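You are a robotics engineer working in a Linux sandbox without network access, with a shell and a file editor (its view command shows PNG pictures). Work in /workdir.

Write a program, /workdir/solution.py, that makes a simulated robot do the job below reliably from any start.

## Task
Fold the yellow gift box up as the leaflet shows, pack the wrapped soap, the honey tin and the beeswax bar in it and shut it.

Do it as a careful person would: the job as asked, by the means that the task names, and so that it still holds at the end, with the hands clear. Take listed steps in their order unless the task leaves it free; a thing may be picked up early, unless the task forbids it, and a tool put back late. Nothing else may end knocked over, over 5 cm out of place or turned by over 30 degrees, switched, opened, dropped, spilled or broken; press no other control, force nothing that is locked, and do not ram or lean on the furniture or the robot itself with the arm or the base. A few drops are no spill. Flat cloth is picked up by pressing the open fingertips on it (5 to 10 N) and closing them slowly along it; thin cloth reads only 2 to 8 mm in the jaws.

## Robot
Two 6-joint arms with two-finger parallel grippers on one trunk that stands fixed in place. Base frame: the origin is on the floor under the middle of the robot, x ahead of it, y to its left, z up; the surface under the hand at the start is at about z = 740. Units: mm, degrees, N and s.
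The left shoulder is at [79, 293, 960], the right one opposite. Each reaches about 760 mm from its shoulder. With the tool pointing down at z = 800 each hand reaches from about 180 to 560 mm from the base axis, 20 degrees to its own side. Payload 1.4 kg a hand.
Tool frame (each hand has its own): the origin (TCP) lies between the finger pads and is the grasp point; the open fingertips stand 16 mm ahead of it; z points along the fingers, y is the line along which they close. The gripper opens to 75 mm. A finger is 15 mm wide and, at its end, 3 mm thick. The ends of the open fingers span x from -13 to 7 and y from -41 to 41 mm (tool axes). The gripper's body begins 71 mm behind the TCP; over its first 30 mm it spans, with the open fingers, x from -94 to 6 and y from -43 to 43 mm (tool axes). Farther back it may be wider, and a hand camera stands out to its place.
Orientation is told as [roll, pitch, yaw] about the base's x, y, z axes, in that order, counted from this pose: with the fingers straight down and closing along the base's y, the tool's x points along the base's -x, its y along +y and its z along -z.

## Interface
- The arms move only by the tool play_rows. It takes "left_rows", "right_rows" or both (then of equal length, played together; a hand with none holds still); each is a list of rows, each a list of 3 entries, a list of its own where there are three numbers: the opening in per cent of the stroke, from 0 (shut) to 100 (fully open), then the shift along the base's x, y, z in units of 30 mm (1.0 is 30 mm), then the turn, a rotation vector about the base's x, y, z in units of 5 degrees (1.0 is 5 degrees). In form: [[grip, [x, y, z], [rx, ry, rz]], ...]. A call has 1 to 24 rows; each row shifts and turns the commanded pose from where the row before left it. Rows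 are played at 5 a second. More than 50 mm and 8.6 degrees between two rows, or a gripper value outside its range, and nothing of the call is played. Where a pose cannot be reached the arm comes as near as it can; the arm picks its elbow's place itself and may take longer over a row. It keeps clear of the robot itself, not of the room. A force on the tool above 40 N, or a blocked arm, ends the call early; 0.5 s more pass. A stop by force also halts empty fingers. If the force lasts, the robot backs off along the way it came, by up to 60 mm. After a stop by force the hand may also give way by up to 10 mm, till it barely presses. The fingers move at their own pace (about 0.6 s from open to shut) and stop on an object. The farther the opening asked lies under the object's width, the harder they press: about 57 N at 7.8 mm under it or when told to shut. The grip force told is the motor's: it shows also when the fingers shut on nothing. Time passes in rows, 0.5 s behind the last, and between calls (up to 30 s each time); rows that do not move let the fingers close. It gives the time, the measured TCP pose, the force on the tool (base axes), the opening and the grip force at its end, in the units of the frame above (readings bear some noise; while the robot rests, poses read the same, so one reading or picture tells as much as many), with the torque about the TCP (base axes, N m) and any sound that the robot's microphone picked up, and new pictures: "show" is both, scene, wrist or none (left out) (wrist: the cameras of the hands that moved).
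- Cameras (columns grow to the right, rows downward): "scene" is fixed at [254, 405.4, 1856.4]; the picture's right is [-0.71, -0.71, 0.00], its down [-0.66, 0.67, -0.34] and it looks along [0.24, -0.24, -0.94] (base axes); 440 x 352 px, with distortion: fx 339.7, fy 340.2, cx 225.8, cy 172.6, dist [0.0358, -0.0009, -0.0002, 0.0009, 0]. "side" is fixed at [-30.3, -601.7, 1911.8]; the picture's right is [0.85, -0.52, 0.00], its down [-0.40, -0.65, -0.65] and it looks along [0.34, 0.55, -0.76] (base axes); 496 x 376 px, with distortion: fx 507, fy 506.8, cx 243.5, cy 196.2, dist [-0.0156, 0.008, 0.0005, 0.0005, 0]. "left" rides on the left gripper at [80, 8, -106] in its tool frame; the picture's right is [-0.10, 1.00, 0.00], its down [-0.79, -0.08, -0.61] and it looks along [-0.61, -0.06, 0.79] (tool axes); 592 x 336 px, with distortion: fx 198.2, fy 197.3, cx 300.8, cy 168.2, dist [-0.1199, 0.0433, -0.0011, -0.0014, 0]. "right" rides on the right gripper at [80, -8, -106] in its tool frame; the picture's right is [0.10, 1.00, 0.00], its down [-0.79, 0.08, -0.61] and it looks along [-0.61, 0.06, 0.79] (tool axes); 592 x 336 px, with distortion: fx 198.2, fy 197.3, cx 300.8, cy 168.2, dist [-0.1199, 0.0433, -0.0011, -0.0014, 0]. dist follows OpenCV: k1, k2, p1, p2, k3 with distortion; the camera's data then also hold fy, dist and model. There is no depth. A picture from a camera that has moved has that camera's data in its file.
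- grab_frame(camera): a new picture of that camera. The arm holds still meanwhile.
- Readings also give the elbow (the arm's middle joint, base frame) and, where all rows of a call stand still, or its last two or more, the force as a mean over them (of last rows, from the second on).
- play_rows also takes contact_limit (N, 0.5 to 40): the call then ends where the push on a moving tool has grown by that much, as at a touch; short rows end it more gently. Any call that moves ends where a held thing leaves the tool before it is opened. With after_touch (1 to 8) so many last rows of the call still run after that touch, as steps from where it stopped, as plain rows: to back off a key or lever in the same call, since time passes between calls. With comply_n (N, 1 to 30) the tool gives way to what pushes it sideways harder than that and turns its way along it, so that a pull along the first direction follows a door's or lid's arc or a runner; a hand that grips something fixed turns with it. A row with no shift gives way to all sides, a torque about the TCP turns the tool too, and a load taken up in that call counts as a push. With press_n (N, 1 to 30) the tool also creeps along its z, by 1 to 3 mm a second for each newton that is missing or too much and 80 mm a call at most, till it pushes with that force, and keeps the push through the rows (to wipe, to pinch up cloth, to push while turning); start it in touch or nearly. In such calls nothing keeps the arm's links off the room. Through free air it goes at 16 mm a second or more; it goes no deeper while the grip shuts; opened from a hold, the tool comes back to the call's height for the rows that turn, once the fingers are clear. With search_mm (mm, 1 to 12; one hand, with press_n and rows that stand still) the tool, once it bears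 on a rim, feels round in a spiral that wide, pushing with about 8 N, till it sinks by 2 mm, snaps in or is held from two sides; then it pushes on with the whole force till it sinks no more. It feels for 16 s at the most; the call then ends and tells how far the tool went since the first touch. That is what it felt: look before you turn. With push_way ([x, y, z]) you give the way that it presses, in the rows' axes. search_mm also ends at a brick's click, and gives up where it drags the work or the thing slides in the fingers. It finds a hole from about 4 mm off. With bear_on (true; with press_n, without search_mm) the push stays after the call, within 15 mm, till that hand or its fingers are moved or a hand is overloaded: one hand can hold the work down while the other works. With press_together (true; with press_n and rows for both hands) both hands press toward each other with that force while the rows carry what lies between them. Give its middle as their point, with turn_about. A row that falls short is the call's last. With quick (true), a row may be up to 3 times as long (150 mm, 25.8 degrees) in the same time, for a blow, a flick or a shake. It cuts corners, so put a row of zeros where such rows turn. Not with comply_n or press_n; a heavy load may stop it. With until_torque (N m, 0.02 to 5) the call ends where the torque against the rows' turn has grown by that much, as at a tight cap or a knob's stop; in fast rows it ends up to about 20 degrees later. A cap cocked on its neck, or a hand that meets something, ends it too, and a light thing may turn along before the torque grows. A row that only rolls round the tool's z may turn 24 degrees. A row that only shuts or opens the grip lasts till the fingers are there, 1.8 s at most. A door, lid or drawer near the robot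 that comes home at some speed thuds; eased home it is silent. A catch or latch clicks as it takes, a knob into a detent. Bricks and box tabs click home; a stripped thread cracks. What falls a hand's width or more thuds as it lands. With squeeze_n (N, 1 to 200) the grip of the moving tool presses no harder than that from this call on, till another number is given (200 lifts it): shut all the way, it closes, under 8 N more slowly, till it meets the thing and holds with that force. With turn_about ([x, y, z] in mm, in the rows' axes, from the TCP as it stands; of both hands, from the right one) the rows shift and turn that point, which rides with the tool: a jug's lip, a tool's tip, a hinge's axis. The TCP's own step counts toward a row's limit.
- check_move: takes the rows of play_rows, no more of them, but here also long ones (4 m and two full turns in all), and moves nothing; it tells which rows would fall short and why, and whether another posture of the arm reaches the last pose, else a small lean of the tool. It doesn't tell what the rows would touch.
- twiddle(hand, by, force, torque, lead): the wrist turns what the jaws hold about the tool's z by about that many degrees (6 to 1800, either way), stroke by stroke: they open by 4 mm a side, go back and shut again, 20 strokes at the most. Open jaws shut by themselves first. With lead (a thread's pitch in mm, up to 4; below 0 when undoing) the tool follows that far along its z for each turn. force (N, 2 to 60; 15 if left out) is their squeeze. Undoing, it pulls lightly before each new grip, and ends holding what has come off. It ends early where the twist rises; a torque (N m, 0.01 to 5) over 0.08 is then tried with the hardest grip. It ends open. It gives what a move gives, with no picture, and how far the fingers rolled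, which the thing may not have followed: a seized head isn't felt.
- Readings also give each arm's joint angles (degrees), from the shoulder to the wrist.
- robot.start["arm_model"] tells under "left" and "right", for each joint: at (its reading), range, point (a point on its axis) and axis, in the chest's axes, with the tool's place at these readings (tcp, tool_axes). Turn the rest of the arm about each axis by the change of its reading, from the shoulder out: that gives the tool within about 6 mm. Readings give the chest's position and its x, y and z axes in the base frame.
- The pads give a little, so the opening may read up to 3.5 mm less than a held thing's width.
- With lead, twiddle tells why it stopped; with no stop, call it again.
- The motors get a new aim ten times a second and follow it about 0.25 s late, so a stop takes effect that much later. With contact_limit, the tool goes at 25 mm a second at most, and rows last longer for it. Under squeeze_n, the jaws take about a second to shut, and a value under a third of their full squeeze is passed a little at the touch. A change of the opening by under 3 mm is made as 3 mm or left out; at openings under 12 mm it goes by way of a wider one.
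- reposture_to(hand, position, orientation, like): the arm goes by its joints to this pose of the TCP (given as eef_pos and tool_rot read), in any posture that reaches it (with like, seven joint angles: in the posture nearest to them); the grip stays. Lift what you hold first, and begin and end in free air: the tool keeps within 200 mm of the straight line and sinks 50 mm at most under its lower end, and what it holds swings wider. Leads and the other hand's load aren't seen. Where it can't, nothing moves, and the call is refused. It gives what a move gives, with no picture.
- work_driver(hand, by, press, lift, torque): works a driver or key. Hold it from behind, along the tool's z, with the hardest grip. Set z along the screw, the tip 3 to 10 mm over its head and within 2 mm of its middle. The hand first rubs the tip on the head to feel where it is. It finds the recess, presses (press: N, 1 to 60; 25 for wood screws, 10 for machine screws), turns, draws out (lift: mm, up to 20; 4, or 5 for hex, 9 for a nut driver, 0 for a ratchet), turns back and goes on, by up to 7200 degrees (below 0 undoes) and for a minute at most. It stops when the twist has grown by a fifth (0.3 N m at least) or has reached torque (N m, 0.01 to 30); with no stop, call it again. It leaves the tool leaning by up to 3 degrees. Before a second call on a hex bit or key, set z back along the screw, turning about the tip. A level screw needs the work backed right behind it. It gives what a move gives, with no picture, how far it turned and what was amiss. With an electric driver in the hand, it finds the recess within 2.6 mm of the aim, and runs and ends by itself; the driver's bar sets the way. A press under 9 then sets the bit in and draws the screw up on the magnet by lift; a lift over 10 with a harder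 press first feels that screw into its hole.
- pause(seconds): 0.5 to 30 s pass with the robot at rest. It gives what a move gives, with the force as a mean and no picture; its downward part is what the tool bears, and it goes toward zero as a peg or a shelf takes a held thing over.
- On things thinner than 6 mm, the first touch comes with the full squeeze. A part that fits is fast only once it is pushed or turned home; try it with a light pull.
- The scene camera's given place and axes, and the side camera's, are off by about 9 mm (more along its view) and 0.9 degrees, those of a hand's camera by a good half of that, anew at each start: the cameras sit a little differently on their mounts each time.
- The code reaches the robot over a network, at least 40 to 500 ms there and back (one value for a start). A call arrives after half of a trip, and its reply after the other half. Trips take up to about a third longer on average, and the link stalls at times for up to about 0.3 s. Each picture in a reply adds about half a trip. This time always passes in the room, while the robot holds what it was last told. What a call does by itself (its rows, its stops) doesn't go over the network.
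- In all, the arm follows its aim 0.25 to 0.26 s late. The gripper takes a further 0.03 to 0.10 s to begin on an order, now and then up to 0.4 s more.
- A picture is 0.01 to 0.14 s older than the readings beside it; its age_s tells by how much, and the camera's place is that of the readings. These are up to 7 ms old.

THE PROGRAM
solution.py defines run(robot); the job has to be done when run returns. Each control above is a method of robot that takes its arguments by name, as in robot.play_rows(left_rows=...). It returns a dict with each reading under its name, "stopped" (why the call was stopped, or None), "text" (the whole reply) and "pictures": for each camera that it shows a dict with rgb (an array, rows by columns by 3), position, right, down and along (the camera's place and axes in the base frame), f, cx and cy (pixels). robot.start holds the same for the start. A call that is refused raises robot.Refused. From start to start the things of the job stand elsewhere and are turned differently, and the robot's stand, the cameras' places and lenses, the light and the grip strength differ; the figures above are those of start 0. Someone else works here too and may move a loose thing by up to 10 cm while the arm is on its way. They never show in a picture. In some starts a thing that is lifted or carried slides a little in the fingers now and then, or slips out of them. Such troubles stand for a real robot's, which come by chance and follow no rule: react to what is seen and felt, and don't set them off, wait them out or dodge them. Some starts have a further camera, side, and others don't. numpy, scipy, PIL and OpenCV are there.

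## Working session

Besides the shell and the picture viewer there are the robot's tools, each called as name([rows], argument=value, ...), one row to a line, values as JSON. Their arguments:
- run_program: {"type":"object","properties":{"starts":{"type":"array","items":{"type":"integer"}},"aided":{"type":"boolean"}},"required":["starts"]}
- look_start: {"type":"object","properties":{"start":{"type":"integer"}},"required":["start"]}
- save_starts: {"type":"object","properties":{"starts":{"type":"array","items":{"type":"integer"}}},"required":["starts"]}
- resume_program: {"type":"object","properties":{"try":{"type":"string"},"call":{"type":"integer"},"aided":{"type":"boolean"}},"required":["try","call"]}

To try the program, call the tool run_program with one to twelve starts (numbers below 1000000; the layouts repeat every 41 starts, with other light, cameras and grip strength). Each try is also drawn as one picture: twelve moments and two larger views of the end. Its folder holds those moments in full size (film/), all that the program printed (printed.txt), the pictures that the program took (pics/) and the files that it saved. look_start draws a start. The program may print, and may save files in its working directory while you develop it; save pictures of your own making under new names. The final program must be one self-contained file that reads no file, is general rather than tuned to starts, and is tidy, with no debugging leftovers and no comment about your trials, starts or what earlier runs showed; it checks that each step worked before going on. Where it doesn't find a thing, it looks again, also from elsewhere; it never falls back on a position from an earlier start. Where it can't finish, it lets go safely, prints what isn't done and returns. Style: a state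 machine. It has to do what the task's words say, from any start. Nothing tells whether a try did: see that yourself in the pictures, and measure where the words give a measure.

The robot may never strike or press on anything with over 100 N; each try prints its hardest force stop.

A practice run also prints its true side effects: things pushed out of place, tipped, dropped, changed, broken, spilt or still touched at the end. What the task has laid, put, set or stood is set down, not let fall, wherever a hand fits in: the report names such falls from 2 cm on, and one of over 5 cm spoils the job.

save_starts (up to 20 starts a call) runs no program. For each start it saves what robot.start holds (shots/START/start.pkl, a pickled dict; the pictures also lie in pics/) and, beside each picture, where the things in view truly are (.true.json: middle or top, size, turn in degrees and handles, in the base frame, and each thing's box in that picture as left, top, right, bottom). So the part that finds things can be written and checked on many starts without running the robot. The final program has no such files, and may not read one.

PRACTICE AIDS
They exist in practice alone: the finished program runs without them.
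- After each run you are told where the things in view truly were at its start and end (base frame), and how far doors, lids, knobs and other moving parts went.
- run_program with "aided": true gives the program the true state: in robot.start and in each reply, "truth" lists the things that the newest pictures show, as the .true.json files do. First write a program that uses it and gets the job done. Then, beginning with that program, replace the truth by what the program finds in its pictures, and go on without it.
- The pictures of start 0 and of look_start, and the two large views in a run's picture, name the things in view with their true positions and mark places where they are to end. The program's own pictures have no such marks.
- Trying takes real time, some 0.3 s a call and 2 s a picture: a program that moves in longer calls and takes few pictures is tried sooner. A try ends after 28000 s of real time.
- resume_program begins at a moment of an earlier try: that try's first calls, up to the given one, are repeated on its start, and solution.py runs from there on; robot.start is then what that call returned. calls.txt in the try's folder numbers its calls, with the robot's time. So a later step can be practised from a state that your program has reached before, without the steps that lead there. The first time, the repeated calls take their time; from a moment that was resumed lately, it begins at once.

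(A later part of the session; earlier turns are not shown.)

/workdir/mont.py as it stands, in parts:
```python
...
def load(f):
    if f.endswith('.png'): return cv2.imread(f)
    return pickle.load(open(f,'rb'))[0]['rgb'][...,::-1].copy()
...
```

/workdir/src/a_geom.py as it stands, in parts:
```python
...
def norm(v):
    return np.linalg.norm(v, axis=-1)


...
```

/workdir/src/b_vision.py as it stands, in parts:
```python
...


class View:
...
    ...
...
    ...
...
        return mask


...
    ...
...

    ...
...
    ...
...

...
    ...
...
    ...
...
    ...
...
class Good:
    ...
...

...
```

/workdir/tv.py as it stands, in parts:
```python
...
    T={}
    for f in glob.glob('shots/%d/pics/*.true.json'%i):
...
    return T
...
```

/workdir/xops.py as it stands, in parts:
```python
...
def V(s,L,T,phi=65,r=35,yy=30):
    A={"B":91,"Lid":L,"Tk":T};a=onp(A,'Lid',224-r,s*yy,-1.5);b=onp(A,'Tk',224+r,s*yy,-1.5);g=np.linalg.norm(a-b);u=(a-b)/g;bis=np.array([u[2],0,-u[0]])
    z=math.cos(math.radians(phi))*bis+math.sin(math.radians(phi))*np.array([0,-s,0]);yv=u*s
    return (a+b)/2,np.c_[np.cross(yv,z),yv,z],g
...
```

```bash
                ("outer", "floor", WALL_Y, [(-52.5, WALL_Y), (52.5, WALL_Y), (52.5, 161.4), (-52.5, 161.4)]),
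                ("top", prefix + "outer", 161.4, [(-52.5, 161.4), (52.5, 161.4), (52.5, 168.1), (-52.5, 168.1)]),
                ("inner", prefix + "top", 168.1, [(-48.3, 168.1), (48.3, 168.1), (46, 240), (-46, 240)])):
            panels[prefix + name] = Panel(parent, (0, side * hinge), (0, side),
                                          [(x, side * y) for x, y in outline])
    return panels


PANELS = cut_blank()
FOLDS = [name for name in PANELS if name != "floor"]


def lineage(name):
    """The folds that carry a panel, from its own down to the floor."""
    return [] if name == "floor" else [name] + lineage(PANELS[name].parent)


def panel_frame(folds, name):
    """Turn and shift that take a panel from the flat blank to its place in the box's frame."""
    axes, shift = np.eye(3), np.zeros(3)
    for fold in lineage(name):
        panel = PANELS[fold]
        turn = rot(panel.hinge * folds.get(fold, 0))
        axes, shift = turn @ axes, turn @ (shift - panel.pivot) + panel.pivot
    return axes, shift + CARD / 2 * Z


def on_panel(folds, name, x, y, inward=0):
    axes, shift = panel_frame(folds, name)
    return axes @ vec(x, y, inward) + shift


def panel_normal(folds, name):
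    return panel_frame(folds, name)[0][:, 2]


def panel_points(folds, part):
    """For each panel its `rim` or `cloud` points in the box's frame."""
    frames = ((getattr(panel, part), *panel_frame(folds, name)) for name, panel in PANELS.items())
    return [points @ axes.T + shift for points, axes, shift in frames]
E
cat > src/b_vision.py <<'E'


# ------------------------------------------------------------------------------------- vision

# The fingers' outline as a hand's camera sees it: (z, y beyond the pad) along their flat face,
# and (z, x) along the far edge of the pad.
FINGER_FACE_X, FINGER_END_Z = 7.4, 12.85
FINGER_OUTER = [(15.7, -1.54), (11.7, 2.06), (7.7, 2.83), (2.7, 3.7), (-2.3, 4.6), (-7.3, 5.45),
                (-13.3, 6.65), (-19.3, 8.99), (-25.3, 11.49), (-31.3, 13.97), (-37.3, 16.48),
                (-43.3, 18.98)]
FINGER_INNER = [(10.7, -8.45), (5.7, -12.98), (-0.3, -18.02), (-6.3, -21.92), (-12.3, -25.87),
                (-18.3, -29.76), (-24.3, -33.88), (-30.3, -37.81), (-36.3, -41.96)]
CARD_YELLOW = 0.58


def read_joints(readings, side):
    return inverse(side, vec(*readings[HAND[side] + "_eef_pos"]),
                   from_rpy(readings[HAND[side] + "_tool_rot"]))


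def sample(image, u, v, outside=0.0):
    return cv2.remap(image, np.float32(u), np.float32(v), cv2.INTER_LINEAR, borderValue=outside)


def grown(mask, radius):
    shape = cv2.getStructuringElement(cv2.MORPH_ELLIPSE, (2 * radius + 1,) * 2)
    return cv2.dilate(np.uint8(mask), shape)


class View:
    """A picture with its lens, its colour maps and the posture of the arm that took it."""

    def __init__(self, name, picture, readings):
        self.name, self.rgb = name, picture["rgb"]
        self.side = {"left": LEFT, "right": RIGHT}.get(name)
        self.focal, self.centre = vec(picture["f"], picture["fy"]), vec(picture["cx"], picture["cy"])
        self.dist = vec(*picture["dist"])
        u, _, v = np.linalg.svd(np.c_[picture["right"], picture["down"], picture["along"]])
        self.axes, self.position = u @ v, vec(*picture["position"])
        if self.side:
            self.q, self.gap = read_joints(readings, self.side), readings[name + "_finger_gap"]
            tool = Posture(self.side, self.q)
            self.axes, self.position = tool.axes.T @ self.axes, (self.position - tool.tcp) @ tool.axes
        red, green, blue = cv2.split(cv2.GaussianBlur(np.float32(self.rgb), (0, 0), 0.6))
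        total = (red + green + blue + 24) / 3
        self.yellow, self.warm = (green - blue) / total, (red - green) / total
        self.light = np.maximum(red, green) / np.median(red[self.yellow > 0.25])
        # The robot is grey, black or white; where it stands, nothing is known of the card.
        robot = (self.yellow < 0.17) | (self.light < 0.33)
        self.usable = np.float32(1 - grown(robot, 3 if self.side else 2))
        self.card = np.clip((self.yellow - CARD_YELLOW) / 0.1, -1, 1) * self.usable

    def project(self, camera, points):
        seen = (points - camera[1]) @ camera[0]
        xy = seen[..., :2] / np.maximum(seen[..., 2], norm(seen[..., :2]) / 2.5 + 1e-6)[..., None]
        x, y, r2 = xy[..., 0], xy[..., 1], dot(xy, xy)
        k1, k2, p1, p2 = self.dist[:4]
        skew = np.stack([2 * p1 * x * y + p2 * (r2 + 2 * x * x),
                         2 * p2 * x * y + p1 * (r2 + 2 * y * y)], -1)
        return (xy * (1 + k1 * r2 + k2 * r2 * r2)[..., None] + skew) * self.focal + self.centre

    def cast(self, camera, pixels, height):
        """Where the rays through these pixels meet the level plane at this height."""
        ideal = np.float64((pixels - self.centre) / self.focal).reshape(-1, 1, 2)
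        xy = cv2.undistortPointsIter(ideal, np.eye(3), self.dist, None, None, (3, 40, 1e-6))
        rays = np.c_[xy.reshape(-1, 2), np.ones(len(xy))] @ camera[0].T
        return camera[1] + rays * ((camera[1][2] - height) / np.maximum(-rays[:, 2:], 0.05))

    def edge_rows(self, camera, points, along, outward):
        """For points on edges: pixels, the edges' normals there, and how a twist moves them."""
        pixels = self.project(camera, points)
        slopes = np.stack([self.project(camera, points + 0.1 * e) - pixels for e in (X, Y, Z)], -1) * 10
        tangent = np.einsum("nij,nj->ni", slopes, along)
        normal = tangent[:, ::-1] * (1, -1) / (norm(tangent)[:, None] + 1e-9)
        normal *= np.sign(dot(np.einsum("nij,nj->ni", slopes, outward), normal))[:, None]
        gradient = np.einsum("ni,nij->nj", normal, slopes)
        return pixels, normal, np.c_[np.cross(points, gradient), gradient]

    def silhouette(self, camera, rims):
        mask = np.zeros(self.card.shape, np.float32)
        for rim in rims:
            cv2.fillPoly(mask, [np.int32(self.project(camera, rim) * 8)], 1, shift=3)
        return mask


def twists(axes, through=None):
    """Twists (6 x n) of a degree's turn about these axes, or of a millimetre's shift along them."""
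    axes = np.atleast_2d(axes)
    if through is None:
        return np.c_[0 * axes, axes].T
    return np.radians(np.c_[axes, np.cross(through, axes)]).T


def find_edges(image, usable, pixels, normals, reach, width, floor):
    """Offset and height of the steepest fall along each normal, from a level above `floor`."""
    far = np.max(reach) + width / 2
    steps, span = np.arange(-far, far + 0.1, 0.25), int(width * 4)
    u, v = np.moveaxis(pixels[:, None] + steps[:, None] * normals[:, None], -1, 0)
    profile, offsets = sample(image, u, v), steps[span // 2:][:len(steps) - span]
    fall = (profile[:, :-span] - profile[:, span:]) * (profile[:, :-span] > floor)
    fall *= sample(usable, u, v)[:, span // 2:][:, :len(offsets)] > 0.9
    share = np.abs(offsets) / np.reshape(reach, (-1, 1))
    best = (fall * (share <= 1) * (1 - 0.3 * share ** 2)).argmax(1)
    return offsets[best], fall[np.arange(len(best)), best]


def robust_step(information, drift, rows, errors, noise, scale):
    """The Gauss-Newton step, with outliers weighed down, and the information after it."""
    step = np.zeros(len(drift))
    for _ in range(4):
        weights = 1 / noise ** 2 / (1 + ((errors - rows @ step) / scale) ** 2)
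        total = information + rows.T @ (rows * weights[:, None])
        step = np.linalg.solve(total, rows.T @ (weights * errors) - information @ drift)
    return step, total


def finger_outline(gap):
    """Points on the fingers' outline, with the outline's direction and its outward side."""
    points, along, outward = [], [], []
    for s in (-1, 1):
        lines = [([(FINGER_FACE_X, s * (gap / 2 + y), z) for z, y in FINGER_OUTER], s * Y)]
        if gap > 60:
            lines.append(([(x, s * gap / 2, z) for z, x in FINGER_INNER], -s * Y))
        for line, side in lines:
            points += line + [(FINGER_FACE_X, s * (gap / 2 + 1), FINGER_END_Z)]
            along += list(np.gradient(np.array(line), axis=0)) + [Y]
            outward += [side] * len(line) + [Z]
    return np.array(points), np.array(along), np.array(outward)


class Belief:
    """One Gaussian over the arms' errors, the cameras' places, the box's place and its folds."""

    def __init__(self):
        blocks = {"place": ((400, 200, 0), (300, 300, 90))}
        blocks.update({name: ((0,), (0.4,)) for name in FOLDS})
        blocks.update({name: ((0,) * 6, (0.7,) * 3 + (7, 7, 10)) for name in ("scene", "side")})
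        for side in HAND:
            blocks[side, "offset"] = ((0, -0.5, 0.7, 1.6, 0, 0), (1.5, 1.5, 1.5, 3, 3, 4))
            blocks[side, "sag"] = ((0, 0.09, 0.04, 0.6, 1.5, 0), (0.01, 0.04, 0.1, 0.5, 0.7, 0.01))
            blocks[side, "base"] = ((0, -1.4, 0, 7, 0, -5), (0.6, 0.6, 0.01, 5, 4, 4))
            blocks[side, "mount"] = ((0, 0, 0, -2, 0, 2.7), (0.4, 0.4, 0.4, 4, 3, 4))
        ends = np.cumsum([len(mean) for mean, _ in blocks.values()])
        self.slots = {key: np.arange(end - len(blocks[key][0]), end) for key, end in zip(blocks, ends)}
        self.mean = np.concatenate([mean for mean, _ in blocks.values()]).astype(float)
        self.cov = np.diag(np.concatenate([sigma for _, sigma in blocks.values()]) ** 2.0)

    def __getitem__(self, key):
        return self.mean[self.slots[key]]

    @property
    def place(self):
        return self["place"]

    @property
    def folds(self):
        return {name: self[name][0] for name in FOLDS}

    def reset(self, key, mean, sigma):
        slot = self.slots[key]
        self.cov[slot], self.cov[:, slot] = 0, 0
        self.mean[slot], self.cov[slot, slot] = mean, np.square(sigma)

    def loosen(self, key, sigma):
        self.cov[self.slots[key], self.slots[key]] += np.square(sigma)

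    def true_posture(self, side, q):
        """Where the arm really is when its joints read q."""
        arm = Posture(side, q + self[side, "offset"] + self[side, "sag"] * Posture(side, q).weight_torques())
        turn, origin = rot(self[side, "base"][:3]), shoulder_of(side)
        shift = origin + self[side, "base"][3:] - turn @ origin
        arm.points, arm.tcp = arm.points @ turn.T + shift, arm.tcp @ turn.T + shift
        arm.hinges, arm.axes = arm.hinges @ turn.T, turn @ arm.axes
        return arm

    def joints_for(self, side, tcp, axes):
        """What the joints read when the tool really is at this pose."""
        turn, origin = rot(self[side, "base"][:3]), shoulder_of(side)
        q = inverse(side, (tcp - origin - self[side, "base"][3:]) @ turn + origin, turn.T @ axes)
        return q - self[side, "offset"] - self[side, "sag"] * Posture(side, q).weight_torques()

    def camera(self, view):
        """Axes and position of a view's camera."""
        if not view.side:
            return rot(self[view.name][:3]) @ view.axes, view.position + self[view.name][3:]
        arm, mount = self.true_posture(view.side, view.q), self[view.side, "mount"]
        return arm.axes @ rot(mount[:3]) @ view.axes, arm.tcp + arm.axes @ (view.position + mount[3:])

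    def camera_twists(self, view, position):
        moves = np.zeros((6, len(self.mean)))
        if not view.side:
            moves[:, self.slots[view.name]] = np.c_[twists(np.eye(3), position), twists(np.eye(3))]
            return moves
        side, arm = view.side, self.true_posture(view.side, view.q)
        joints = twists(arm.hinges, arm.points)
        moves[:, self.slots[side, "offset"]] = joints
        moves[:, self.slots[side, "sag"]] = joints * Posture(side, view.q).weight_torques()
        moves[:, self.slots[side, "base"]] = np.c_[twists(np.eye(3), arm.points[0]), twists(np.eye(3))]
        moves[:, self.slots[side, "mount"]] = np.c_[twists(arm.axes.T, position), twists(arm.axes.T)]
        return moves

    def fit_mount(self, side, views):
        """Finds how a hand's camera sits on the hand from the fingers' outline in its pictures."""
        start, slot = self[side, "mount"], self.slots[side, "mount"]
        information, mount = np.linalg.inv(self.cov[np.ix_(slot, slot)]), start.copy()
        for reach in (20, 10, 4, 2, 2):
            rows, errors = [], []
            for view in views:
                camera = rot(mount[:3]) @ view.axes, view.position + mount[3:]
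                pixels, normals, wrenches = view.edge_rows(camera, *finger_outline(view.gap))
                offsets, falls = find_edges(-view.light, 1 + 0 * view.light, pixels, normals, reach, 2, -0.6)
                moves = np.c_[twists(np.eye(3), camera[1]), twists(np.eye(3))]
                rows.append(-(wrenches @ moves)[falls > 0.14])
                errors.append(offsets[falls > 0.14])
            scale = max(0.6, reach / 4)
            mount += robust_step(information, mount - start, np.vstack(rows), np.concatenate(errors),
                                 scale, scale)[0]
        self.reset((side, "mount"), mount, (0.3, 0.3, 0.3, 0.8, 0.8, 0.8))

    def rims(self, folds=None, place=None):
        place = self.place if place is None else place
        return [placed(place, rim) for rim in panel_points(folds or self.folds, "rim")]

    def card_edges(self):
        """Points on all edges of the card with their directions, and which folds carry them."""
        box_axes, origin = table_frame(self.place)
        folds, parts, hinges = self.folds, [], []
        for name, panel in PANELS.items():
            axes, shift = panel_frame(folds, name)
            axes, shift = box_axes @ axes, box_axes @ shift + origin
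            ones = np.ones((len(panel.edge), 1))
            parts.append((panel.edge @ axes.T + shift, panel.normals @ axes.T, ones * axes[:, 2],
                          ones * [fold in lineage(name) for fold in FOLDS]))
            if name in FOLDS:
                hinges.append(twists(axes @ panel.hinge, axes @ panel.pivot + shift))
        return *map(np.vstack, zip(*parts)), np.hstack(hinges)

    def outline_rows(self, view, camera, edges, rims):
        """The card's outline in a view: pixels, normals, pixels per mm and the Jacobian."""
        points, outward, faces, carried, hinges = edges
        pixels, normals, wrenches = view.edge_rows(camera, points, np.cross(faces, outward), outward)
        pixels += normals * np.abs(dot(wrenches[:, 3:], faces))[:, None] * CARD / 2
        zoom, mask = norm(wrenches[:, 3:]), view.silhouette(camera, rims)

        def at(image, offset):
            return sample(image, *(pixels + normals * np.reshape(offset, (-1, 1))).T[:, None])[0]

        keep = ((at(mask, 1.5) + at(mask, 3.5) < 0.2) & (at(mask, -2 - 1.5 * zoom) > 0.8)
                & (at(view.usable, -2) + at(view.usable, 2) > 1.9) & (zoom < 4))
        wrenches = wrenches[keep]
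        rows = -wrenches @ self.camera_twists(view, camera[1])
        rows[:, self.slots["place"]] = wrenches @ np.c_[twists([X, Y]), twists(Z, vec(*self.place[:2], 0))]
        rows[:, [self.slots[name][0] for name in FOLDS]] = wrenches @ hinges * carried[keep]
        jitter = -wrenches @ np.c_[twists(np.eye(3), camera[1]), twists(np.eye(3))]
        return pixels[keep], normals[keep], zoom[keep], rows, jitter

    def fit(self, views):
        """Fits the card's outline to these views. Keeps the result only if it is a good match."""
        start, size = self.mean.copy(), len(self.mean)
        spreads = [np.repeat((0.2, 0.7) if view.side else (0.02, 0.3), 3) for view in views]
        prior = block_diag(self.cov, np.diag(np.concatenate(spreads) ** 2))
        information, drift = np.linalg.inv(prior), np.zeros(len(prior))
        for narrowing in (1, 0.6, 0.35, 0.2, 0.1, 0.05):
            edges, rims, found, shares = self.card_edges(), self.rims(), [], []
            for view, slot in zip(views, np.arange(size, len(drift)).reshape(-1, 6)):
                axes, position = self.camera(view)
                camera = rot(drift[slot[:3]]) @ axes, position + drift[slot[3:]]
                pixels, normals, zoom, rows, jitter = self.outline_rows(view, camera, edges, rims)
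                if len(pixels) < 8:
                    continue
                rows = np.pad(rows, ((0, 0), (0, len(drift) - size)))
                rows[:, slot] = jitter
                slack = np.hypot(0.6, 1.2 * zoom)
                reach = np.clip(2.5 * narrowing * np.sqrt(dot(rows @ prior, rows)), 2.5 * slack, 40)
                offsets, falls = find_edges(view.yellow, view.usable, pixels, normals, reach, 3, 0.52)
                hit = falls > 0.11
                found.append([a[hit] for a in (rows, offsets, 2 * slack, np.maximum(0.8 * slack, reach / 4))])
                shares.append(((hit & (np.abs(offsets) < 1.6 * slack)).sum(), len(hit)))
            if not found:
                break
            step, total = robust_step(information, drift, *map(np.concatenate, zip(*found)))
            drift += step
            self.mean = start + drift[:size]
        matched, seen = np.sum(shares, 0) if shares else (0, 0)
        self.match = matched, seen, drift @ information @ drift
        if matched < max(25, 0.55 * seen) or self.match[2] > 60:
            self.mean = start
            return False
        self.cov = np.linalg.inv(total)[:size, :size]
        return True

    def sweep(self, views, name, angles, doubt):
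        """Sets a fold to the angle whose silhouette fits best; a change has to outweigh the doubt."""
        folds, cameras = self.folds, [self.camera(view) for view in views]
        moving = [name in lineage(panel) for panel in PANELS]
        fixed = [rim for rim, moves in zip(self.rims(), moving) if not moves]
        pivot = placed(self.place, on_panel(folds, name, *PANELS[name].pivot[:2])[None])[0]
        evidence = [view.card * (1 - view.silhouette(camera, fixed))
                    * (max(norm(camera[1] - pivot), 150) / view.focal[0]) ** 2
                    for view, camera in zip(views, cameras)]
        angles, scores = np.r_[folds[name], angles], []
        for angle in angles:
            rims = list(itertools.compress(self.rims({**folds, name: angle}), moving))
            scores.append(sum(float(np.vdot(area, view.silhouette(camera, rims)))
                              for view, camera, area in zip(views, cameras, evidence)))
        scores = np.array(scores) - doubt * np.minimum(np.abs(angles - folds[name]) / 20, 1)
        self.reset(name, angles[scores.argmax()], 4)

    def locate(self, view, turn, distance):
        """Searches a fixed camera's picture for the box, within this turn and distance."""
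        camera, cell, half = self.camera(view), 5, 66
        steps = np.arange(-half - distance // cell, half + distance // cell + 1) * cell
        ground = np.stack(np.meshgrid(steps, steps, [0]), -1)[:, :, 0] + vec(*self.place[:2], TABLE)
        evidence = sample(view.card, *np.moveaxis(view.project(camera, ground), -1, 0))
        best = (-np.inf,)
        for yaw in self.place[2] + np.arange(-turn, turn + 1, 4):
            shape = np.zeros((2 * half + 1,) * 2, np.uint8)
            for rim in self.rims(place=vec(*self.place[:2], yaw)):
                shadow = camera[1] + (rim - camera[1]) * (camera[1][2] - TABLE) / (camera[1][2] - rim[:, 2:])
                cv2.fillPoly(shape, [np.int32(((shadow[:, :2] - self.place[:2]) / cell + half) * 8)], 1, shift=3)
            pattern = np.float32(shape) * 1.3 - np.float32(grown(shape, 3)) * 0.3
            _, score, _, spot = cv2.minMaxLoc(cv2.matchTemplate(evidence, pattern, cv2.TM_CCORR))
            best = max(best, (score, *(self.place[:2] + steps[np.add(spot, half)]), yaw))
        self.reset("place", best[1:], (15, 15, 4))


@dataclass(frozen=True)
class Good:
    """A thing to pack: its size, and where in the box's frame its underside goes."""
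    name: str
    length: float
    width: float
    height: float
    berth: tuple

    @property
    def round(self):
        return self.length == self.width

    def colour(self, view):
        if self.round:
            return (view.yellow < 0.19) & (np.abs(view.warm) < 0.25) & (view.light > 0.6)
        if self is SOAP:
            return (view.warm < 0.02) & (view.yellow > 0.14) & (view.light > 0.12)
        return (view.yellow > 0.55) & (view.warm > 0.36) & (view.light > 0.45)


SOAP = Good("wrapped soap", 78, 48, 17, (4, -21, CARD))
WAX = Good("beeswax bar", 75, 34, 16, (4, 29, CARD))
TIN = Good("honey tin", 56, 56, 18, (4, -16, CARD + SOAP.height))
GOODS = (SOAP, WAX, TIN)
BOARD_SIZE = vec(130, 280, 8)


def blobs(mask):
    return [c[:, 0] for c in cv2.findContours(np.uint8(mask), cv2.RETR_EXTERNAL, cv2.CHAIN_APPROX_NONE)[0]]


def spot_good(good, view, camera, support):
    """All (misfit, place) at which a view shows something of the good's colour and size."""
    mask = cv2.morphologyEx(np.uint8(good.colour(view)), cv2.MORPH_CLOSE, np.ones((3, 3)))
    height, spots = support + good.height * (1 if good.round else 0.5), []
    for contour in blobs(mask):
        if len(contour) < 16 or contour.min() < 1 or (contour.max(0) > np.flip(mask.shape) - 2).any():
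            continue
        outline = np.float32(view.cast(camera, contour, height)[:, :2])
        centre, size, yaw = cv2.minAreaRect(outline)
        ray = vec(*centre, height) - camera[1]
        pixel = norm(ray) / view.focal[0]
        yaw += 90 * (size[1] > size[0])
        # Seen at a slant, a block's sides widen its outline; of the tin only the top is white.
        slant = 0 if good.round else np.abs(ray @ rot(yaw * Z))[:2] / -ray[2] * good.height
        expected = vec(good.length, good.width) + slant - 5 * good.round
        misfit = norm((np.sort(size)[::-1] + pixel / 2 - expected) / (5 + pixel))
        fill = cv2.contourArea(cv2.convexHull(outline)) / max(size[0] * size[1], 1)
        misfit += abs(fill - (0.79 if good.round else 0.93)) / 0.12
        around = np.zeros_like(mask)
        cv2.fillPoly(around, [cv2.convexHull(contour)], 1)
        ring = grown(around, math.ceil(14 / pixel)) > grown(around, math.ceil(6 / pixel))
        misfit += 4 * max(0, np.mean(view.yellow[ring] < 0.17) - 0.35)
        if misfit < 3:
            spots.append((misfit, vec(*centre, yaw)))
    return spots


def spot_leaflet(view, camera):
    """The outline, cast on the table, of the large white sheet in a fixed camera's picture."""
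    white = np.uint8((view.yellow < 0.17) & (view.light > 0.55))
    outlines = [view.cast(camera, cv2.convexHull(c)[:, 0], TABLE) for c in blobs(white) if len(c) > 120]
    sheets = [o for o in outlines if min(cv2.minAreaRect(np.float32(o[:, :2]))[1]) > 130 and o[:, 0].max() > 550]
    return max(sheets, key=lambda o: cv2.contourArea(np.float32(o[:, :2])), default=None)
E
cat > tv.py <<'E'
import pickle,json,glob,time,sys
for f in('a_geom','b_vision'): exec(open('src/%s.py'%f).read())
np.set_printoptions(precision=1,suppress=True,linewidth=200)
def truth(i):
    T={}
    for f in glob.glob('shots/%d/pics/*.true.json'%i):
        for t in json.load(open(f))['things']: T[t['name']]=t
    return T
def start(i): return pickle.load(open('shots/%d/start.pkl'%i,'rb'))
E
cat > t1.py <<'E'
exec(open('tv.py').read())
for i in range(40):
    s=start(i);T=truth(i);b=T['yellow gift box'];B=Belief();t0=time.time()
    V={c:View(c,p,s) for c,p in s['pictures'].items()};t1=time.time()
    B.locate(V['scene'],180,250);t2=time.time();p0=B.place;ok=B.fit([V['scene']]);m=B.match;t3=time.time()
    for sd in HAND: B.fit_mount(sd,[V[HAND[sd]]])
    t4=time.time();ok2=B.fit([V['left']]);tr=vec(*b['centre'][:2],b['yaw']+90)
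    print(i,len(V),tr,p0-tr,B.place-tr,ok,np.array(m),ok2,np.array(B.match),B[LEFT,'mount'],np.diff([t0,t1,t2,t3,t4,time.time()]).round(2).tolist() if i<2 else '',s['chest position'] if abs(s['chest position'][2]-960)>1 else '')
print(V['left'].position,V['left'].axes.round(3).tolist())
E
python3 t1.py
```

```text
0 4 [371. 201. -10.] [-11.  -6.  -2.] [-6.8 -3.2 -0.2] True [194.  194.    2.2] True [162.  213.    1.7] [-0.1 -0.1  0.1 -4.6  1.8  3.6] [0.04, 0.3, 0.04, 0.01, 0.06] 
1 4 [472. 358. -40.] [-12.  17.   0.] [-1.8  3.7 -0.5] True [196.  196.    4.7] True [235.  256.    5.9] [-0.   0.1  0.1  3.4  0.3 -6.4] [0.04, 0.28, 0.04, 0.01, 0.05] 
2 4 [486. 298.  13.] [  9. -28.  -1.] [  3.6 -14.3  -0.6] True [203.  217.    0.1] True [135.  208.    3.2] [-0.2 -0.2 -0.2 -8.2  6.9  2.1]  
3 4 [480. 241. -42.] [ 20. -16.   2.] [15.3 -3.5  0.9] True [218.  223.    0.5] True [208. 209.   4.] [-0.2 -0.   0.1 -6.9 -1.8  6.8]  
4 4 [368. 257. -15.] [-18. -12.  -1.] [-3.2 -3.   0.1] True [233.  235.    1.4] True [167.  254.    1.9] [ 0.1 -0.4  0.2 -2.5 -3.9  1.9]  
5 4 [330. 183. -23.] [  5. -28.  -1.] [  6.6 -11.4   0.7] True [174.  174.    0.3] True [236.  239.    5.9] [-0.4  0.4 -0.1 -3.6  0.7  6.3]  
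6 4 [388. 292. -11.] [ 2.  8. -1.] [-2.   4.7 -0.6] True [192. 192.   0.] True [249.  251.    0.5] [-0.2  0.2 -0.2 -3.1  4.4  3.5]  
7 4 [465. 347. -10.] [ 0.  3. -2.] [-6.1  0.8  0. ] True [169.  199.    0.5] True [189.  203.    0.7] [-0.3  0.   0.2  1.4 -0.4 -8.4]  
8 4 [428. 118. -15.] [ -8. -13.   3.] [-0.3 -1.   1.1] True [198.  198.    0.3] True [230.  230.    3.1] [-0.3 -0.2  0.5  0.6 -1.8  6.9]  
9 4 [295. 354.  -8.] [20. 11.  0.] [12.1  2.6 -0.4] True [170.  170.    4.6] True [205.  208.    3.4] [ 0.4 -0.1 -0.4 -4.6  1.7 -2.4]  
10 4 [391. 277.  32.] [-11.  18.   0.] [-0.8  7.4 -0.1] True [152.  182.    0.1] True [201.  205.    3.2] [-0.   0.3  0.1  0.7 -1.   1.3]  
11 4 [312. 239.   2.] [ 8. -4. -2.] [ 8.9 -2.  -0. ] True [157.  161.    0.5] True [211.  217.    1.6] [-0.3 -0.2  0.4 -6.9 -3.8  8.5]  
12 4 [366. 196.   8.] [-6.  9.  0.] [-8.   3.9 -0.5] True [167.  187.    0.1] True [251.  253.    2.2] [ 0.   0.3 -0.1  6.6 -2.9  5.6]  
13 4 [467. 259. -51.] [-22.  -4.  -1.] [-7.4 -0.2  0.9] True [206.  208.    0.3] True [186.  233.    2.9] [-0.4  0.2  0.1 -2.3 -0.1  1.1]  
14 4 [446. 287. -17.] [-16.  -2.   1.] [-1.5 -0.2 -0.4] True [222.  223.    0.2] True [221.  236.    4.9] [-0.5 -0.1  0.3  0.6 -2.6 -1.8]  
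15 4 [376. 353. -17.] [19.  2.  1.] [ 4.6  2.2 -0.3] True [228.  228.    0.3] True [246.  247.    3.2] [-0.1  0.   0.1 -2.3  0.3  6.2]  
16 4 [362. 196.  -6.] [18. -6. -2.] [ 6.3 -2.3 -0.2] True [221.  221.    0.9] True [216.  220.    2.4] [-0.2 -0.   0.  -5.6 -1.6 14. ]  
17 4 [316. 134.  25.] [-16. -14.  -1.] [-9.3 -7.2 -0.7] True [170.  173.    0.2] True [188. 190.   1.] [-0.3  0.1 -0.1 -2.6  0.3 -3.6]  
18 4 [470. 228. -19.] [20.  7. -1.] [1.5 2.7 0.6] True [215.  215.    1.8] True [231.  236.    3.1] [-0.2 -0.1  0.1  3.8  1.1  3. ]  
19 4 [496. 274. -28.] [9. 1. 0.] [ 0.3 -2.2 -0.4] True [214.  214.    0.4] True [184.  247.    3.5] [-0.5  0.5  0.1  2.3  0.6  6.4]  
20 4 [437. 162. -16.] [-2. -2.  0.] [ 3.8  1.2 -0.4] True [192.  192.    0.3] True [239.  239.    0.8] [-0.1  0.   0.  -3.4  0.6 16.6]  
21 4 [475. 221.  -4.] [15. -1.  0.] [12.4  0.7  1.1] True [197.  200.    0.2] True [168.  229.    1.7] [ 0.2 -0.  -0.1  3.2  1.9 -4.1]  
22 4 [435.  96.  -3.] [ 0. -1. -1.] [-4.5 -1.9  0.3] True [217.  217.    0.3] True [158. 167.   2.] [-0.2 -0.3  0.2 -9.4  0.6  4.1]  
23 4 [302. 236. -25.] [8. 4. 1.] [13.2  3.  -0.1] True [174.  174.    1.7] True [192. 194.   3.] [-0.2 -0.3  0.1 -0.4 -2.4 -9.8]  
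24 4 [387. 228.   6.] [-27.  -8.  -2.] [-8.7 -3.7 -0.2] True [235. 235.   2.] True [224.  236.    3.5] [ 0.1 -0.  -0.3 -2.5  1.3  6.1]  
25 4 [464. 156.  32.] [-9. -1.  0.] [ 2.6 -2.2 -0.1] True [212.  212.    1.2] True [144.  235.    1.4] [-0.1 -0.   0.2 -1.9  0.2  1.8]  
26 4 [479. 261. -30.] [-4. 14.  2.] [7.1 7.  0.4] True [213.  232.    1.3] True [196.  214.    3.3] [-0.2 -0.3  0.1 -3.3  0.2  2.9]  
27 4 [375. 217.  -3.] [-10.  13.  -1.] [-5.8  8.8 -1.6] True [194.  194.    0.1] True [237.  241.    1.1] [-0.4 -0.2  0.1 -0.4  3.   4.3]  
28 4 [410.  41.   3.] [  5. -21.   1.] [  9.  -18.1   0. ] True [246.  264.    0.4] False [103.  222.    1.1] [-0.2  0.1 -0.1 -2.8 -0.9 -1.3]  
29 4 [372. 303. -16.] [-7. -8.  0.] [ 8.6 -2.5 -0.5] True [186. 187.   3.] True [227.  246.    3.4] [ 0.1 -0.2 -0.1 -4.  -0.2  4.5]  
30 4 [453.  84.  -2.] [ 7.  1. -2.] [ 4.7  3.7 -0.7] True [178.  197.    0.9] False [109.  229.    0.5] [ 0.2 -0.  -0.1 -5.6  2.7  7.7]  
31 4 [436. 206.   7.] [ 9. -1.  1.] [10.   2.1  1. ] True [213.  213.    0.4] True [197.  223.    1.4] [ 0.2  0.   0.1 -2.7 -4.3  5.5]  
32 4 [341.  86.  28.] [  9. -21.   0.] [ 7.8 -5.4  0.5] True [255.  256.    1.2] True [212.  215.    4.2] [ 0.3  0.3 -0.  -3.4  2.3  5.7]  
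33 4 [426. 292.   6.] [-6. 13. -2.] [-9.4 13.7 -0.6] True [190. 190.   1.] False [124.  240.    1.4] [  0.2   0.2  -0.2   6.1   0.2 -11.6]  
34 4 [362. 209.   3.] [-2.  6.  1.] [3.8 2.2 0.2] True [194.  194.    0.2] True [238.  238.    2.8] [-0.4 -0.   0.2  1.7 -0.2  1.8]  
35 4 [326. 305. -20.] [ 19. -10.   0.] [12.  -5.4  0.7] True [135.  135.    1.6] True [179.  183.    2.6] [ 0.4  0.1 -0.1 -3.1 -1.9  5.6]  
36 4 [339. 215.   3.] [-4. -5.  1.] [-2.  -2.9 -0.1] True [179.  179.    0.7] True [246.  250.    0.6] [-0.1  0.2 -0.  -2.   0.1 -2.1]  
37 4 [364.  47.   0.] [ -4. -27.   0.] [ -1.  -10.7   0.1] True [168.  170.    0.5] True [211.  224.    4.5] [ 0.1  0.1  0.1  6.6 -2.9  0.8]  
38 4 [352. 236. -13.] [-2. -1.  1.] [ 4.2 -8.2 -0.3] True [230.  230.    1.7] True [177.  180.    2.9] [-0.2  0.3  0.  -1.7 -1.8  0.5]  
39 4 [471. 218. -12.] [-6.  7.  0.] [-4.4  7.7  0.4] True [180.  193.    0.1] False [130.  255.    1.2] [ 0.2  0.3  0.1  0.5 -0.8  2.4]  
[  79.3    7.5 -107. ] [[-0.097, -0.787, -0.61], [0.995, -0.077, -0.058], [-0.002, -0.613, 0.79]]
```

```bash
cd /workdir; cat >> tv.py <<'E'
def draw(B,v,scale=1,feat=False):
    im=v.rgb[...,::-1].copy() if not feat else cv2.applyColorMap(np.uint8(np.clip(v.yellow/1.1,0,1)*255),cv2.COLORMAP_TURBO)
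    im=cv2.resize(im,None,fx=scale,fy=scale,interpolation=cv2.INTER_CUBIC);cam=B.camera(v)
    for r in B.rims(): cv2.polylines(im,[np.int32(((v.project(cam,r)+.5)*scale-.5)*8)],True,(255,120,0),1,cv2.LINE_AA,3)
    px,n,zoom,_,_=B.outline_rows(v,cam,B.card_edges(),B.rims())
    if len(px):
        sl=np.hypot(.6,1.2*zoom);o,f=find_edges(v.yellow,v.usable,px,n,2.5*sl,3,FLOOR)
        for p,a,b,c in zip(px,o,f,sl): cv2.circle(im,tuple(np.int32((p+.5)*scale)),2,(0,0,255) if b<FALL else (0,160,0) if abs(a)<1.6*c else (255,0,255),-1)
    return im
FLOOR,FALL=.52,.11
def sheet(ims,cols,out='v/m.png'):
    h=max(i.shape[0] for i in ims);w=max(i.shape[1] for i in ims);o=np.zeros((-(-len(ims)//cols)*h,cols*w,3),np.uint8)
    for k,i in enumerate(ims): o[k//cols*h:k//cols*h+i.shape[0],k%cols*w:k%cols*w+i.shape[1]]=i
    cv2.imwrite(out,o)
E
cat > t2.py <<'E'
exec(open('tv.py').read().replace("exec(open('src/%s.py'%f).read())","exec(open('src/%s.py'%f).read().replace('0.55 * seen','0.3 * seen'))"))
ims=[]
for i in (28,30,33):
    s=start(i);B=Belief();V={c:View(c,p,s) for c,p in s['pictures'].items()}
    B.locate(V['scene'],180,250);B.fit([V['scene']]);B.fit_mount(LEFT,[V['left']]);B.fit([V['left']]);ims+=[draw(B,V['left']),draw(B,V['left'],feat=True)]
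sheet(ims,2)
M=[]
for f in sorted(glob.glob('runs/006_start0/cal_left*.pkl')):
    p,rd,_=pickle.load(open(f,'rb'));v=View('left',p,rd);M.append(np.r_[v.position,v.axes[:,2]*57])
print(np.mean(M,0),np.std(M,0).round(2).tolist())
E
python3 t2.py
```

```text
[  79.7    8.  -106.7  -34.8   -3.3   45.1] [0.27, 0.28, 0.19, 0.03, 0.05, 0.03]
```

View /workdir/v/m.png

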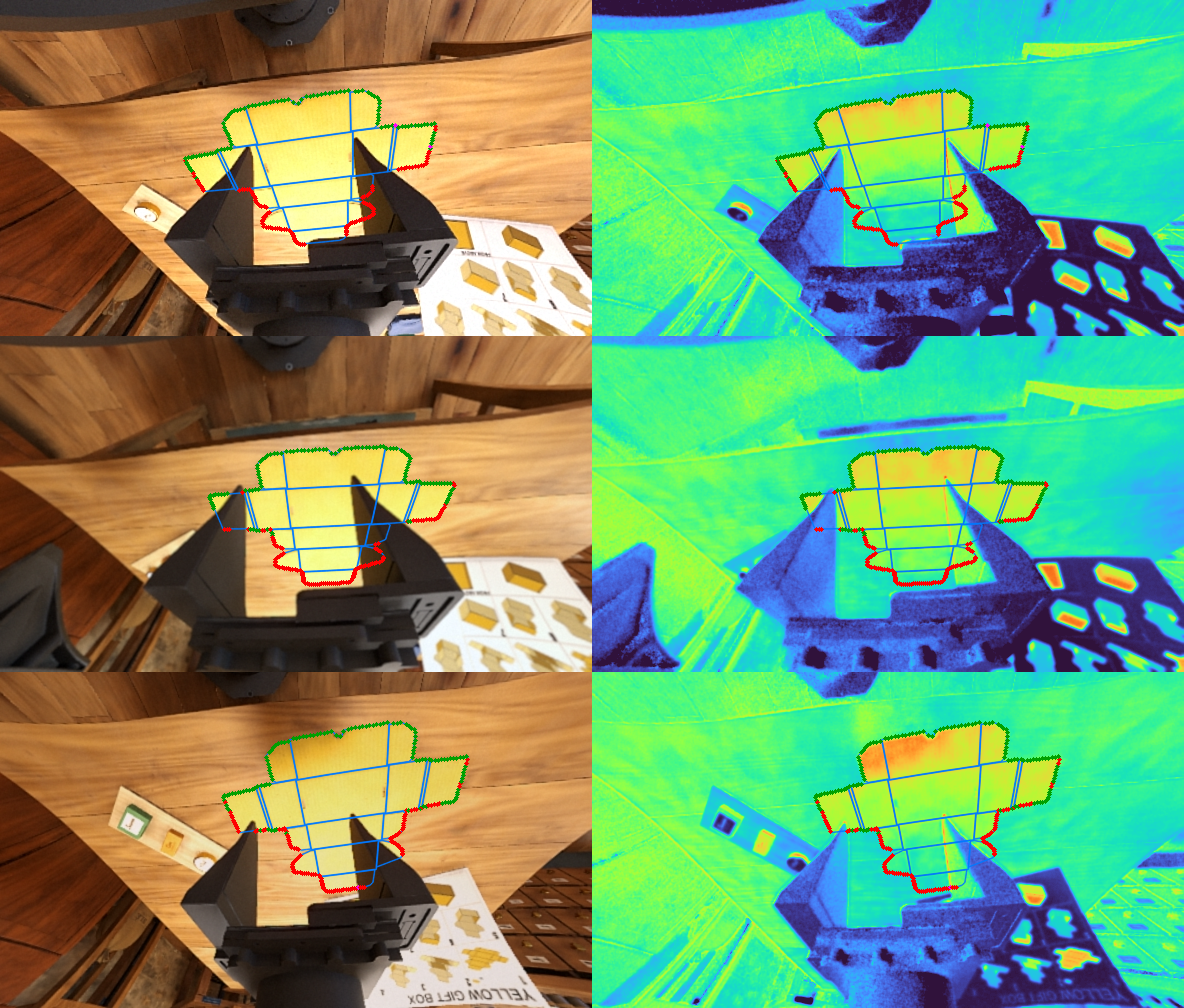

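```bash
cd /workdir; cat > t2.py <<'E'
exec(open('tv.py').read().replace("exec(open('src/%s.py'%f).read())","exec(open('src/%s.py'%f).read().replace('0.55 * seen','0.3 * seen'))"))
D=[]
for i in range(40):
    s=start(i);B=Belief();V={c:View(c,p,s) for c,p in s['pictures'].items()}
    B.locate(V['scene'],180,250);B.fit([V['scene']]);B.fit_mount(LEFT,[V['left']]);B.fit([V['left']]);B.fit([V['side']])
    for c in('scene','side','left'):
        v=V[c];m=v.silhouette(B.camera(v),B.rims());u=(v.usable>0)&(cv2.erode(v.light,np.ones((7,7)))>.5)
        a=(cv2.erode(m,np.ones((5,5)))>0)&u;b=(grown(m,25)>grown(m,3))&u;w=(v.yellow>.25)&(v.usable>0)
        if a.sum()>100: D.append((c,np.c_[v.yellow[a],v.warm[a]],np.c_[v.yellow[b],v.warm[b]],np.median(np.c_[v.yellow[w],v.warm[w]],0)))
print('table med',np.percentile([d[3] for d in D],[0,10,50,90,100],axis=0).T.round(2).tolist())
for k in(0,.4,.6,.8,1,1.3):
  for cen in(0,1):
    w=vec(1,-k)/np.hypot(1,k);lo=np.array([np.percentile((d[1]-cen*d[3])@w,3) for d in D]);hi=np.array([np.percentile((d[2]-cen*d[3])@w,93) for d in D])
    print(k,cen,'card',np.percentile(lo,[0,5,50]).round(2).tolist(),'ring',np.percentile(hi,[50,95,100]).round(2).tolist(),'gap',np.percentile(lo-hi,[0,5,50]).round(2).tolist())
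E
python3 t2.py
```

```text
table med [[0.36, 0.39, 0.42, 0.46, 0.49], [0.27, 0.34, 0.4, 0.46, 0.53]]
0 0 card [0.26, 0.47, 0.68] ring [0.45, 0.49, 0.5] gap [-0.2, 0.02, 0.23]
0 1 card [-0.19, 0.03, 0.25] ring [0.01, 0.06, 0.09] gap [-0.2, 0.02, 0.23]
0.4 0 card [0.24, 0.43, 0.54] ring [0.27, 0.3, 0.34] gap [-0.05, 0.14, 0.27]
0.4 1 card [0.01, 0.17, 0.29] ring [0.02, 0.06, 0.09] gap [-0.05, 0.14, 0.27]
0.6 0 card [0.22, 0.35, 0.45] ring [0.19, 0.23, 0.28] gap [-0.02, 0.14, 0.26]
0.6 1 card [0.09, 0.19, 0.3] ring [0.03, 0.08, 0.13] gap [-0.02, 0.14, 0.26]
0.8 0 card [0.15, 0.23, 0.36] ring [0.12, 0.17, 0.23] gap [-0.01, 0.11, 0.24]
0.8 1 card [0.08, 0.16, 0.29] ring [0.04, 0.11, 0.17] gap [-0.01, 0.11, 0.24]
1 0 card [0.07, 0.13, 0.28] ring [0.07, 0.12, 0.18] gap [-0.04, 0.06, 0.22]
1 1 card [0.07, 0.13, 0.28] ring [0.05, 0.12, 0.22] gap [-0.04, 0.06, 0.22]
1.3 0 card [-0.02, -0.0, 0.18] ring [0.0, 0.07, 0.15] gap [-0.08, 0.0, 0.19]
1.3 1 card [0.05, 0.08, 0.26] ring [0.06, 0.14, 0.28] gap [-0.08, 0.0, 0.19]
```

```bash
cd /workdir; python3 - <<'E'
s=open('src/b_vision.py').read()
s=s.replace("CARD_YELLOW = 0.58\n","")
s=s.replace("""        self.light = np.maximum(red, green) / np.median(red[self.yellow > 0.25])
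""","""        wood = (self.yellow > 0.22) & (self.warm > 0.6 * self.yellow)
        wood |= wood.sum() < 500
        self.light = np.maximum(red, green) / np.median(red[wood])
        self.gold = self.yellow - self.warm / 2
        self.gold -= np.median(self.gold[wood])
""")
s=s.replace("(self.light < 0.33)","(self.light < (0.42 if self.side else 0.3))")
s=s.replace("np.clip((self.yellow - CARD_YELLOW) / 0.1, -1, 1)","np.clip((self.gold - 0.15) / 0.08, -1, 1)")
s=s.replace("find_edges(view.yellow, view.usable, pixels, normals, reach, 3, 0.52)","find_edges(view.gold, view.usable, pixels, normals, reach, 3, 0.12)").replace("hit = falls > 0.11","hit = falls > 0.09")
open('src/b_vision.py','w').write(s)
s=open('tv.py').read().replace("find_edges(v.yellow","find_edges(v.gold").replace("FLOOR,FALL=.52,.11","FLOOR,FALL=.12,.09").replace("v.yellow/1.1","(v.gold+.2)/.7");open('tv.py','w').write(s)
E
cat > t3.py <<'E'
exec(open('tv.py').read())
for i in range(40):
    s=start(i);T=truth(i);B=Belief();V={c:View(c,p,s) for c,p in s['pictures'].items()}
    B.locate(V['scene'],180,250);B.fit([V['scene']]);out=[]
    for sd in HAND: B.fit_mount(sd,[V[HAND[sd]]])
    for c in('left','side'): ok=B.fit([V[c]]);out.append('%d/%d'%B.match[:2]+'' if ok else 'FAIL')
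    for g in GOODS:
        t=T.get(g.name);r=[]
        for c in('scene','side','right'):
            S=sorted(spot_good(g,V[c],B.camera(V[c]),748),key=lambda a:a[0]);vis=any(x['name']==g.name for x in json.load(open('shots/%d/pics/000_%s.true.json'%(i,c)))['things'])
            r.append(','.join(('%.1f'%m if t and norm(p[:2]-t['centre'][:2])<40 else 'X%.1f(%d,%d)'%(m,*p[:2])) for m,p in S) or ('MISS' if vis else '-'))
        out.append(' '.join(r))
    L=[spot_leaflet(V[c],B.camera(V[c])) for c in('scene','side')]
    print(i,' | '.join(out),[None if l is None else l[:,:2].min(0).astype(int).tolist() for l in L])
E
python3 t3.py
```

```text
0 201/204 | 139/142 | 0.4 0.2 1.0,X2.9(556,158) | 0.9,X1.3(728,343) MISS MISS | 1.2,X2.2(499,-230) 0.8,X2.9(499,-233) 0.9 [[688, 177], [270, 225]]
1 244/259 | 268/270 | 0.5 2.7 2.3 | 0.6 2.7 MISS | 1.3,X2.7(504,-43) 2.7,X2.8(503,-40) 1.3 [[743, 298], [742, -75]]
2 194/207 | 148/251 | 0.4 MISS MISS | 1.3 X2.6(838,1103) X2.8(1155,-1183) | 1.2,X2.5(527,-73) 0.7,X2.8(1140,1090),X2.8(921,1102) X2.0(1354,393),X2.1(536,-39),X2.5(1344,164),X2.9(1354,267) [[729, 384], [731, 55]]
3 204/205 | 270/270 | 0.7 1.1 MISS | 0.5 MISS MISS | 0.7,X2.7(711,-163) 0.9 1.4 [[699, 296], [698, 303]]
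4 232/234 | 262/262 | 0.4 2.0 X2.1(383,-199) | MISS X2.2(1572,-41) X2.3(1086,-1136) | 0.4,X2.7(428,-197) 2.0,X2.3(428,-197) X1.1(477,-70) [[641, 292], [646, 57]]
5 225/226 | 234/234 | 0.6 0.5 1.8 | 0.7 X2.4(799,463) MISS | 0.8,X2.3(519,-230) 0.9,X2.7(519,-232) 0.9,X2.7(1476,515) [[683, 318], [681, 322]]
6 245/246 | 181/181 | 0.9 MISS MISS | 0.5 1.0,X2.0(322,85),X2.8(958,529) MISS | 1.1,X3.0(447,-226) 1.1,X2.4(442,-223) X2.9(444,-232) [[569, 357], [575, 330]]
7 194/199 | 256/257 | 1.0 MISS X1.3(522,-16) | 0.8,X2.0(614,-773),X2.8(837,651),X2.9(642,-729),X2.9(1122,-643) 1.7,X2.8(884,570),X2.9(2013,213) X2.9(1456,-1100) | 1.9,X2.3(548,-51) 2.1 X2.8(680,-62),X2.8(519,-23) [[695, 466], [694, 238]]
8 230/230 | 196/196 | MISS 1.0 2.6 | MISS 1.0 0.5 | MISS X2.8(500,-265) X2.4(499,-264) [[556, 179], [556, 103]]
9 202/205 | 235/235 | MISS X1.4(551,347),1.8 0.7 | 2.6 0.6 1.3 | MISS X2.0(413,-56),X2.9(630,-111) X2.9(401,-45) [[661, 407], [658, 79]]
10 196/197 | 182/187 | 0.7 0.8 2.4 | 0.5 X2.7(1617,-57) MISS | 1.1,X2.8(491,-90) X2.9(490,-92) X1.9(472,-103) [[723, 344], [417, 347]]
11 212/215 | 256/259 | MISS 1.4 2.4 | MISS 1.5,X2.6(721,426) 1.6 | 0.9 2.0,X2.3(477,5) 1.1,X1.8(464,-13) [[508, 348], [-155, -2395]]
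12 245/245 | 248/248 | 1.3 1.0 MISS | 0.9 MISS X1.5(437,-951),X2.6(1040,-1203) | 1.0,X2.5(634,-229) MISS X1.4(440,-184) [[638, 349], [637, 356]]
13 224/224 | 183/183 | 1.0 0.4 0.8 | MISS MISS 1.2 | MISS 0.9,X1.5(384,396),X2.5(398,-110) 1.5 [[694, 327], [693, 333]]
14 226/235 | 263/265 | MISS 2.0 2.3 | 0.8,X1.4(1683,0) MISS 1.2 | 1.3,X1.9(424,-211),X2.5(1680,75) X2.2(424,-210) 1.1,X2.5(422,-215) [[764, 464], [766, 160]]
15 248/248 | 256/256 | 0.3 1.4 MISS | 0.7 MISS MISS | 1.1,X2.6(428,-13) 1.8 1.6,X2.6(428,-32) [[634, 320], [635, 325]]
16 217/220 | 209/209 | 0.3 1.6 1.7 | MISS X3.0(718,700) 2.4 | 0.6,X2.7(538,-43) 0.8 X1.6(507,-11) [[96, 303], [507, 303]]
17 189/189 | 256/260 | 1.4 MISS MISS | 2.6 MISS X2.5(625,-900) | 0.8,X2.9(482,-213) MISS X1.6(479,-164),1.9,X2.9(1709,1001) [[608, 212], [611, -59]]
18 221/221 | 237/237 | 0.5 1.1 MISS | 0.8 MISS MISS | 0.7,X2.7(543,-195) 0.8 0.6 [[661, 341], [660, 344]]
19 237/245 | 269/269 | 0.7 0.4 0.6,X1.4(757,143) | 0.5 MISS 2.3,X2.9(579,-896) | 1.2,X2.5(420,-151) 0.7,X2.8(423,-154) MISS [[742, 406], [736, 411]]
20 239/239 | 273/273 | 2.3 0.5 0.9 | 1.2 0.9 2.5 | 0.5,X1.9(489,-219) 0.6,X2.7(491,-223) 0.5 [[695, 302], [693, 158]]
21 220/233 | 262/262 | 0.5 1.2 MISS | 0.7 0.9,X1.8(635,-1253),X2.9(376,-364),X3.0(1188,-1259) MISS | 0.9,X2.5(782,-134),X2.8(530,65) 1.3,X2.3(782,-132) MISS [[736, 350], [226, -1226]]
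22 160/166 | 269/269 | MISS 2.6 MISS | 0.8 1.1,X2.2(1626,-202) MISS | 1.2,X1.3(443,-249) 1.3,X2.8(445,-251),X2.9(1634,-124) MISS [[762, 155], [761, -80]]
23 192/193 | 186/186 | 0.6 MISS MISS | 1.7 MISS MISS | 0.8,X2.6(512,-237) 0.6 X1.2(407,-57) [[552, 421], [1, -999]]
24 236/236 | 275/275 | 0.9 MISS 2.0 | 1.0,X2.5(734,-809) MISS MISS | 0.9,X1.6(447,-313) MISS 1.1,X1.9(456,-316) [[569, 355], [568, 180]]
25 218/225 | 274/274 | 0.4 2.6 1.0 | 1.3 0.9,X3.0(1631,-197) X2.4(1066,-1291) | 0.5,X2.5(449,-251) 0.9,X2.1(449,-249) X2.1(433,-246) [[747, 99], [750, -153]]
26 203/209 | 186/186 | 0.7 0.5 1.0 | 0.7 MISS 2.6 | 1.5,X2.7(532,-153) 0.7,X2.6(485,512) 0.5,X2.8(538,-151) [[793, 374], [793, 379]]
27 231/233 | 241/241 | 0.7 1.0 X2.2(590,181) | 0.3 MISS MISS | 1.1,X2.5(513,-205) 1.2 0.5 [[725, 276], [366, 328]]
28 163/216 | 254/254 | 0.4 1.1 MISS | MISS 2.2 MISS | 0.4,X2.8(647,-258) 1.9,X2.2(646,-257) MISS [[577, 218], [580, 12]]
29 246/246 | 267/268 | MISS 0.9 MISS | MISS 1.4 1.0 | 2.6 1.2,X2.1(453,-166) 1.3 [[513, 375], [510, 331]]
30 188/216 | 268/268 | 0.6 0.6 X2.7(443,238) | 1.2 2.8 MISS | 0.9,X2.3(563,-239) 0.9,X1.6(564,-237) X2.9(556,-252) [[652, 265], [651, 11]]
31 219/220 | 225/226 | 0.3 0.5 X2.6(434,59),X2.7(1129,138) | 1.1 MISS MISS | 0.7,X2.5(528,-295) 0.6,X2.8(529,-296) MISS [[589, 355], [589, 364]]
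32 210/213 | 213/213 | 0.8 MISS 1.3 | 0.6 1.9 1.4 | 1.6,X2.9(502,-264) MISS 1.3 [[665, 142], [668, -316]]
33 206/238 | 237/237 | 0.4 0.6 MISS | MISS MISS X2.8(513,-860) | 0.6,X2.3(432,-162) 0.5 X2.3(467,-156) [[659, 254], [658, 263]]
34 238/238 | 271/271 | 1.5 1.3 0.5 | MISS 1.4 0.8 | X1.4(401,-103),X2.4(559,-285) 1.9,X2.1(400,-106) 1.1 [[642, 349], [639, -82]]
35 177/180 | 223/224 | MISS MISS 0.9 | 1.6 1.3 2.3 | 0.6 2.1 1.4 [[603, 340], [604, 156]]
36 245/245 | 240/240 | MISS 1.5 1.1 | 1.0 0.7,X2.7(507,-1581),X2.9(-1372,-168) MISS | MISS 0.8,X2.3(319,-185) 0.3 [[609, 346], [602, 249]]
37 213/223 | 268/268 | 0.8 2.2 2.0 | 0.9 1.7 MISS | 2.0,X2.5(626,-250) 2.1 0.3,X2.3(627,-245) [[620, 196], [618, -69]]
38 174/175 | 170/170 | 0.4 1.6 2.4 | MISS 1.1 MISS | 1.2,X2.9(623,-136) 0.5,X2.1(624,-137) 0.7,X2.7(583,-125) [[627, 244], [628, 166]]
39 203/255 | 216/259 | 0.1 MISS MISS | MISS MISS X2.6(1146,-1331) | 0.4,X2.5(654,-214) X3.0(403,-340) MISS [[789, 340], [790, 351]]
numpy/_core/fromnumeric.py:3860: RuntimeWarning: Mean of empty slice.
  return _methods._mean(a, axis=axis, dtype=dtype,
numpy/_core/_methods.py:144: RuntimeWarning: invalid value encountered in scalar divide
  ret = ret.dtype.type(ret / rcount)
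```

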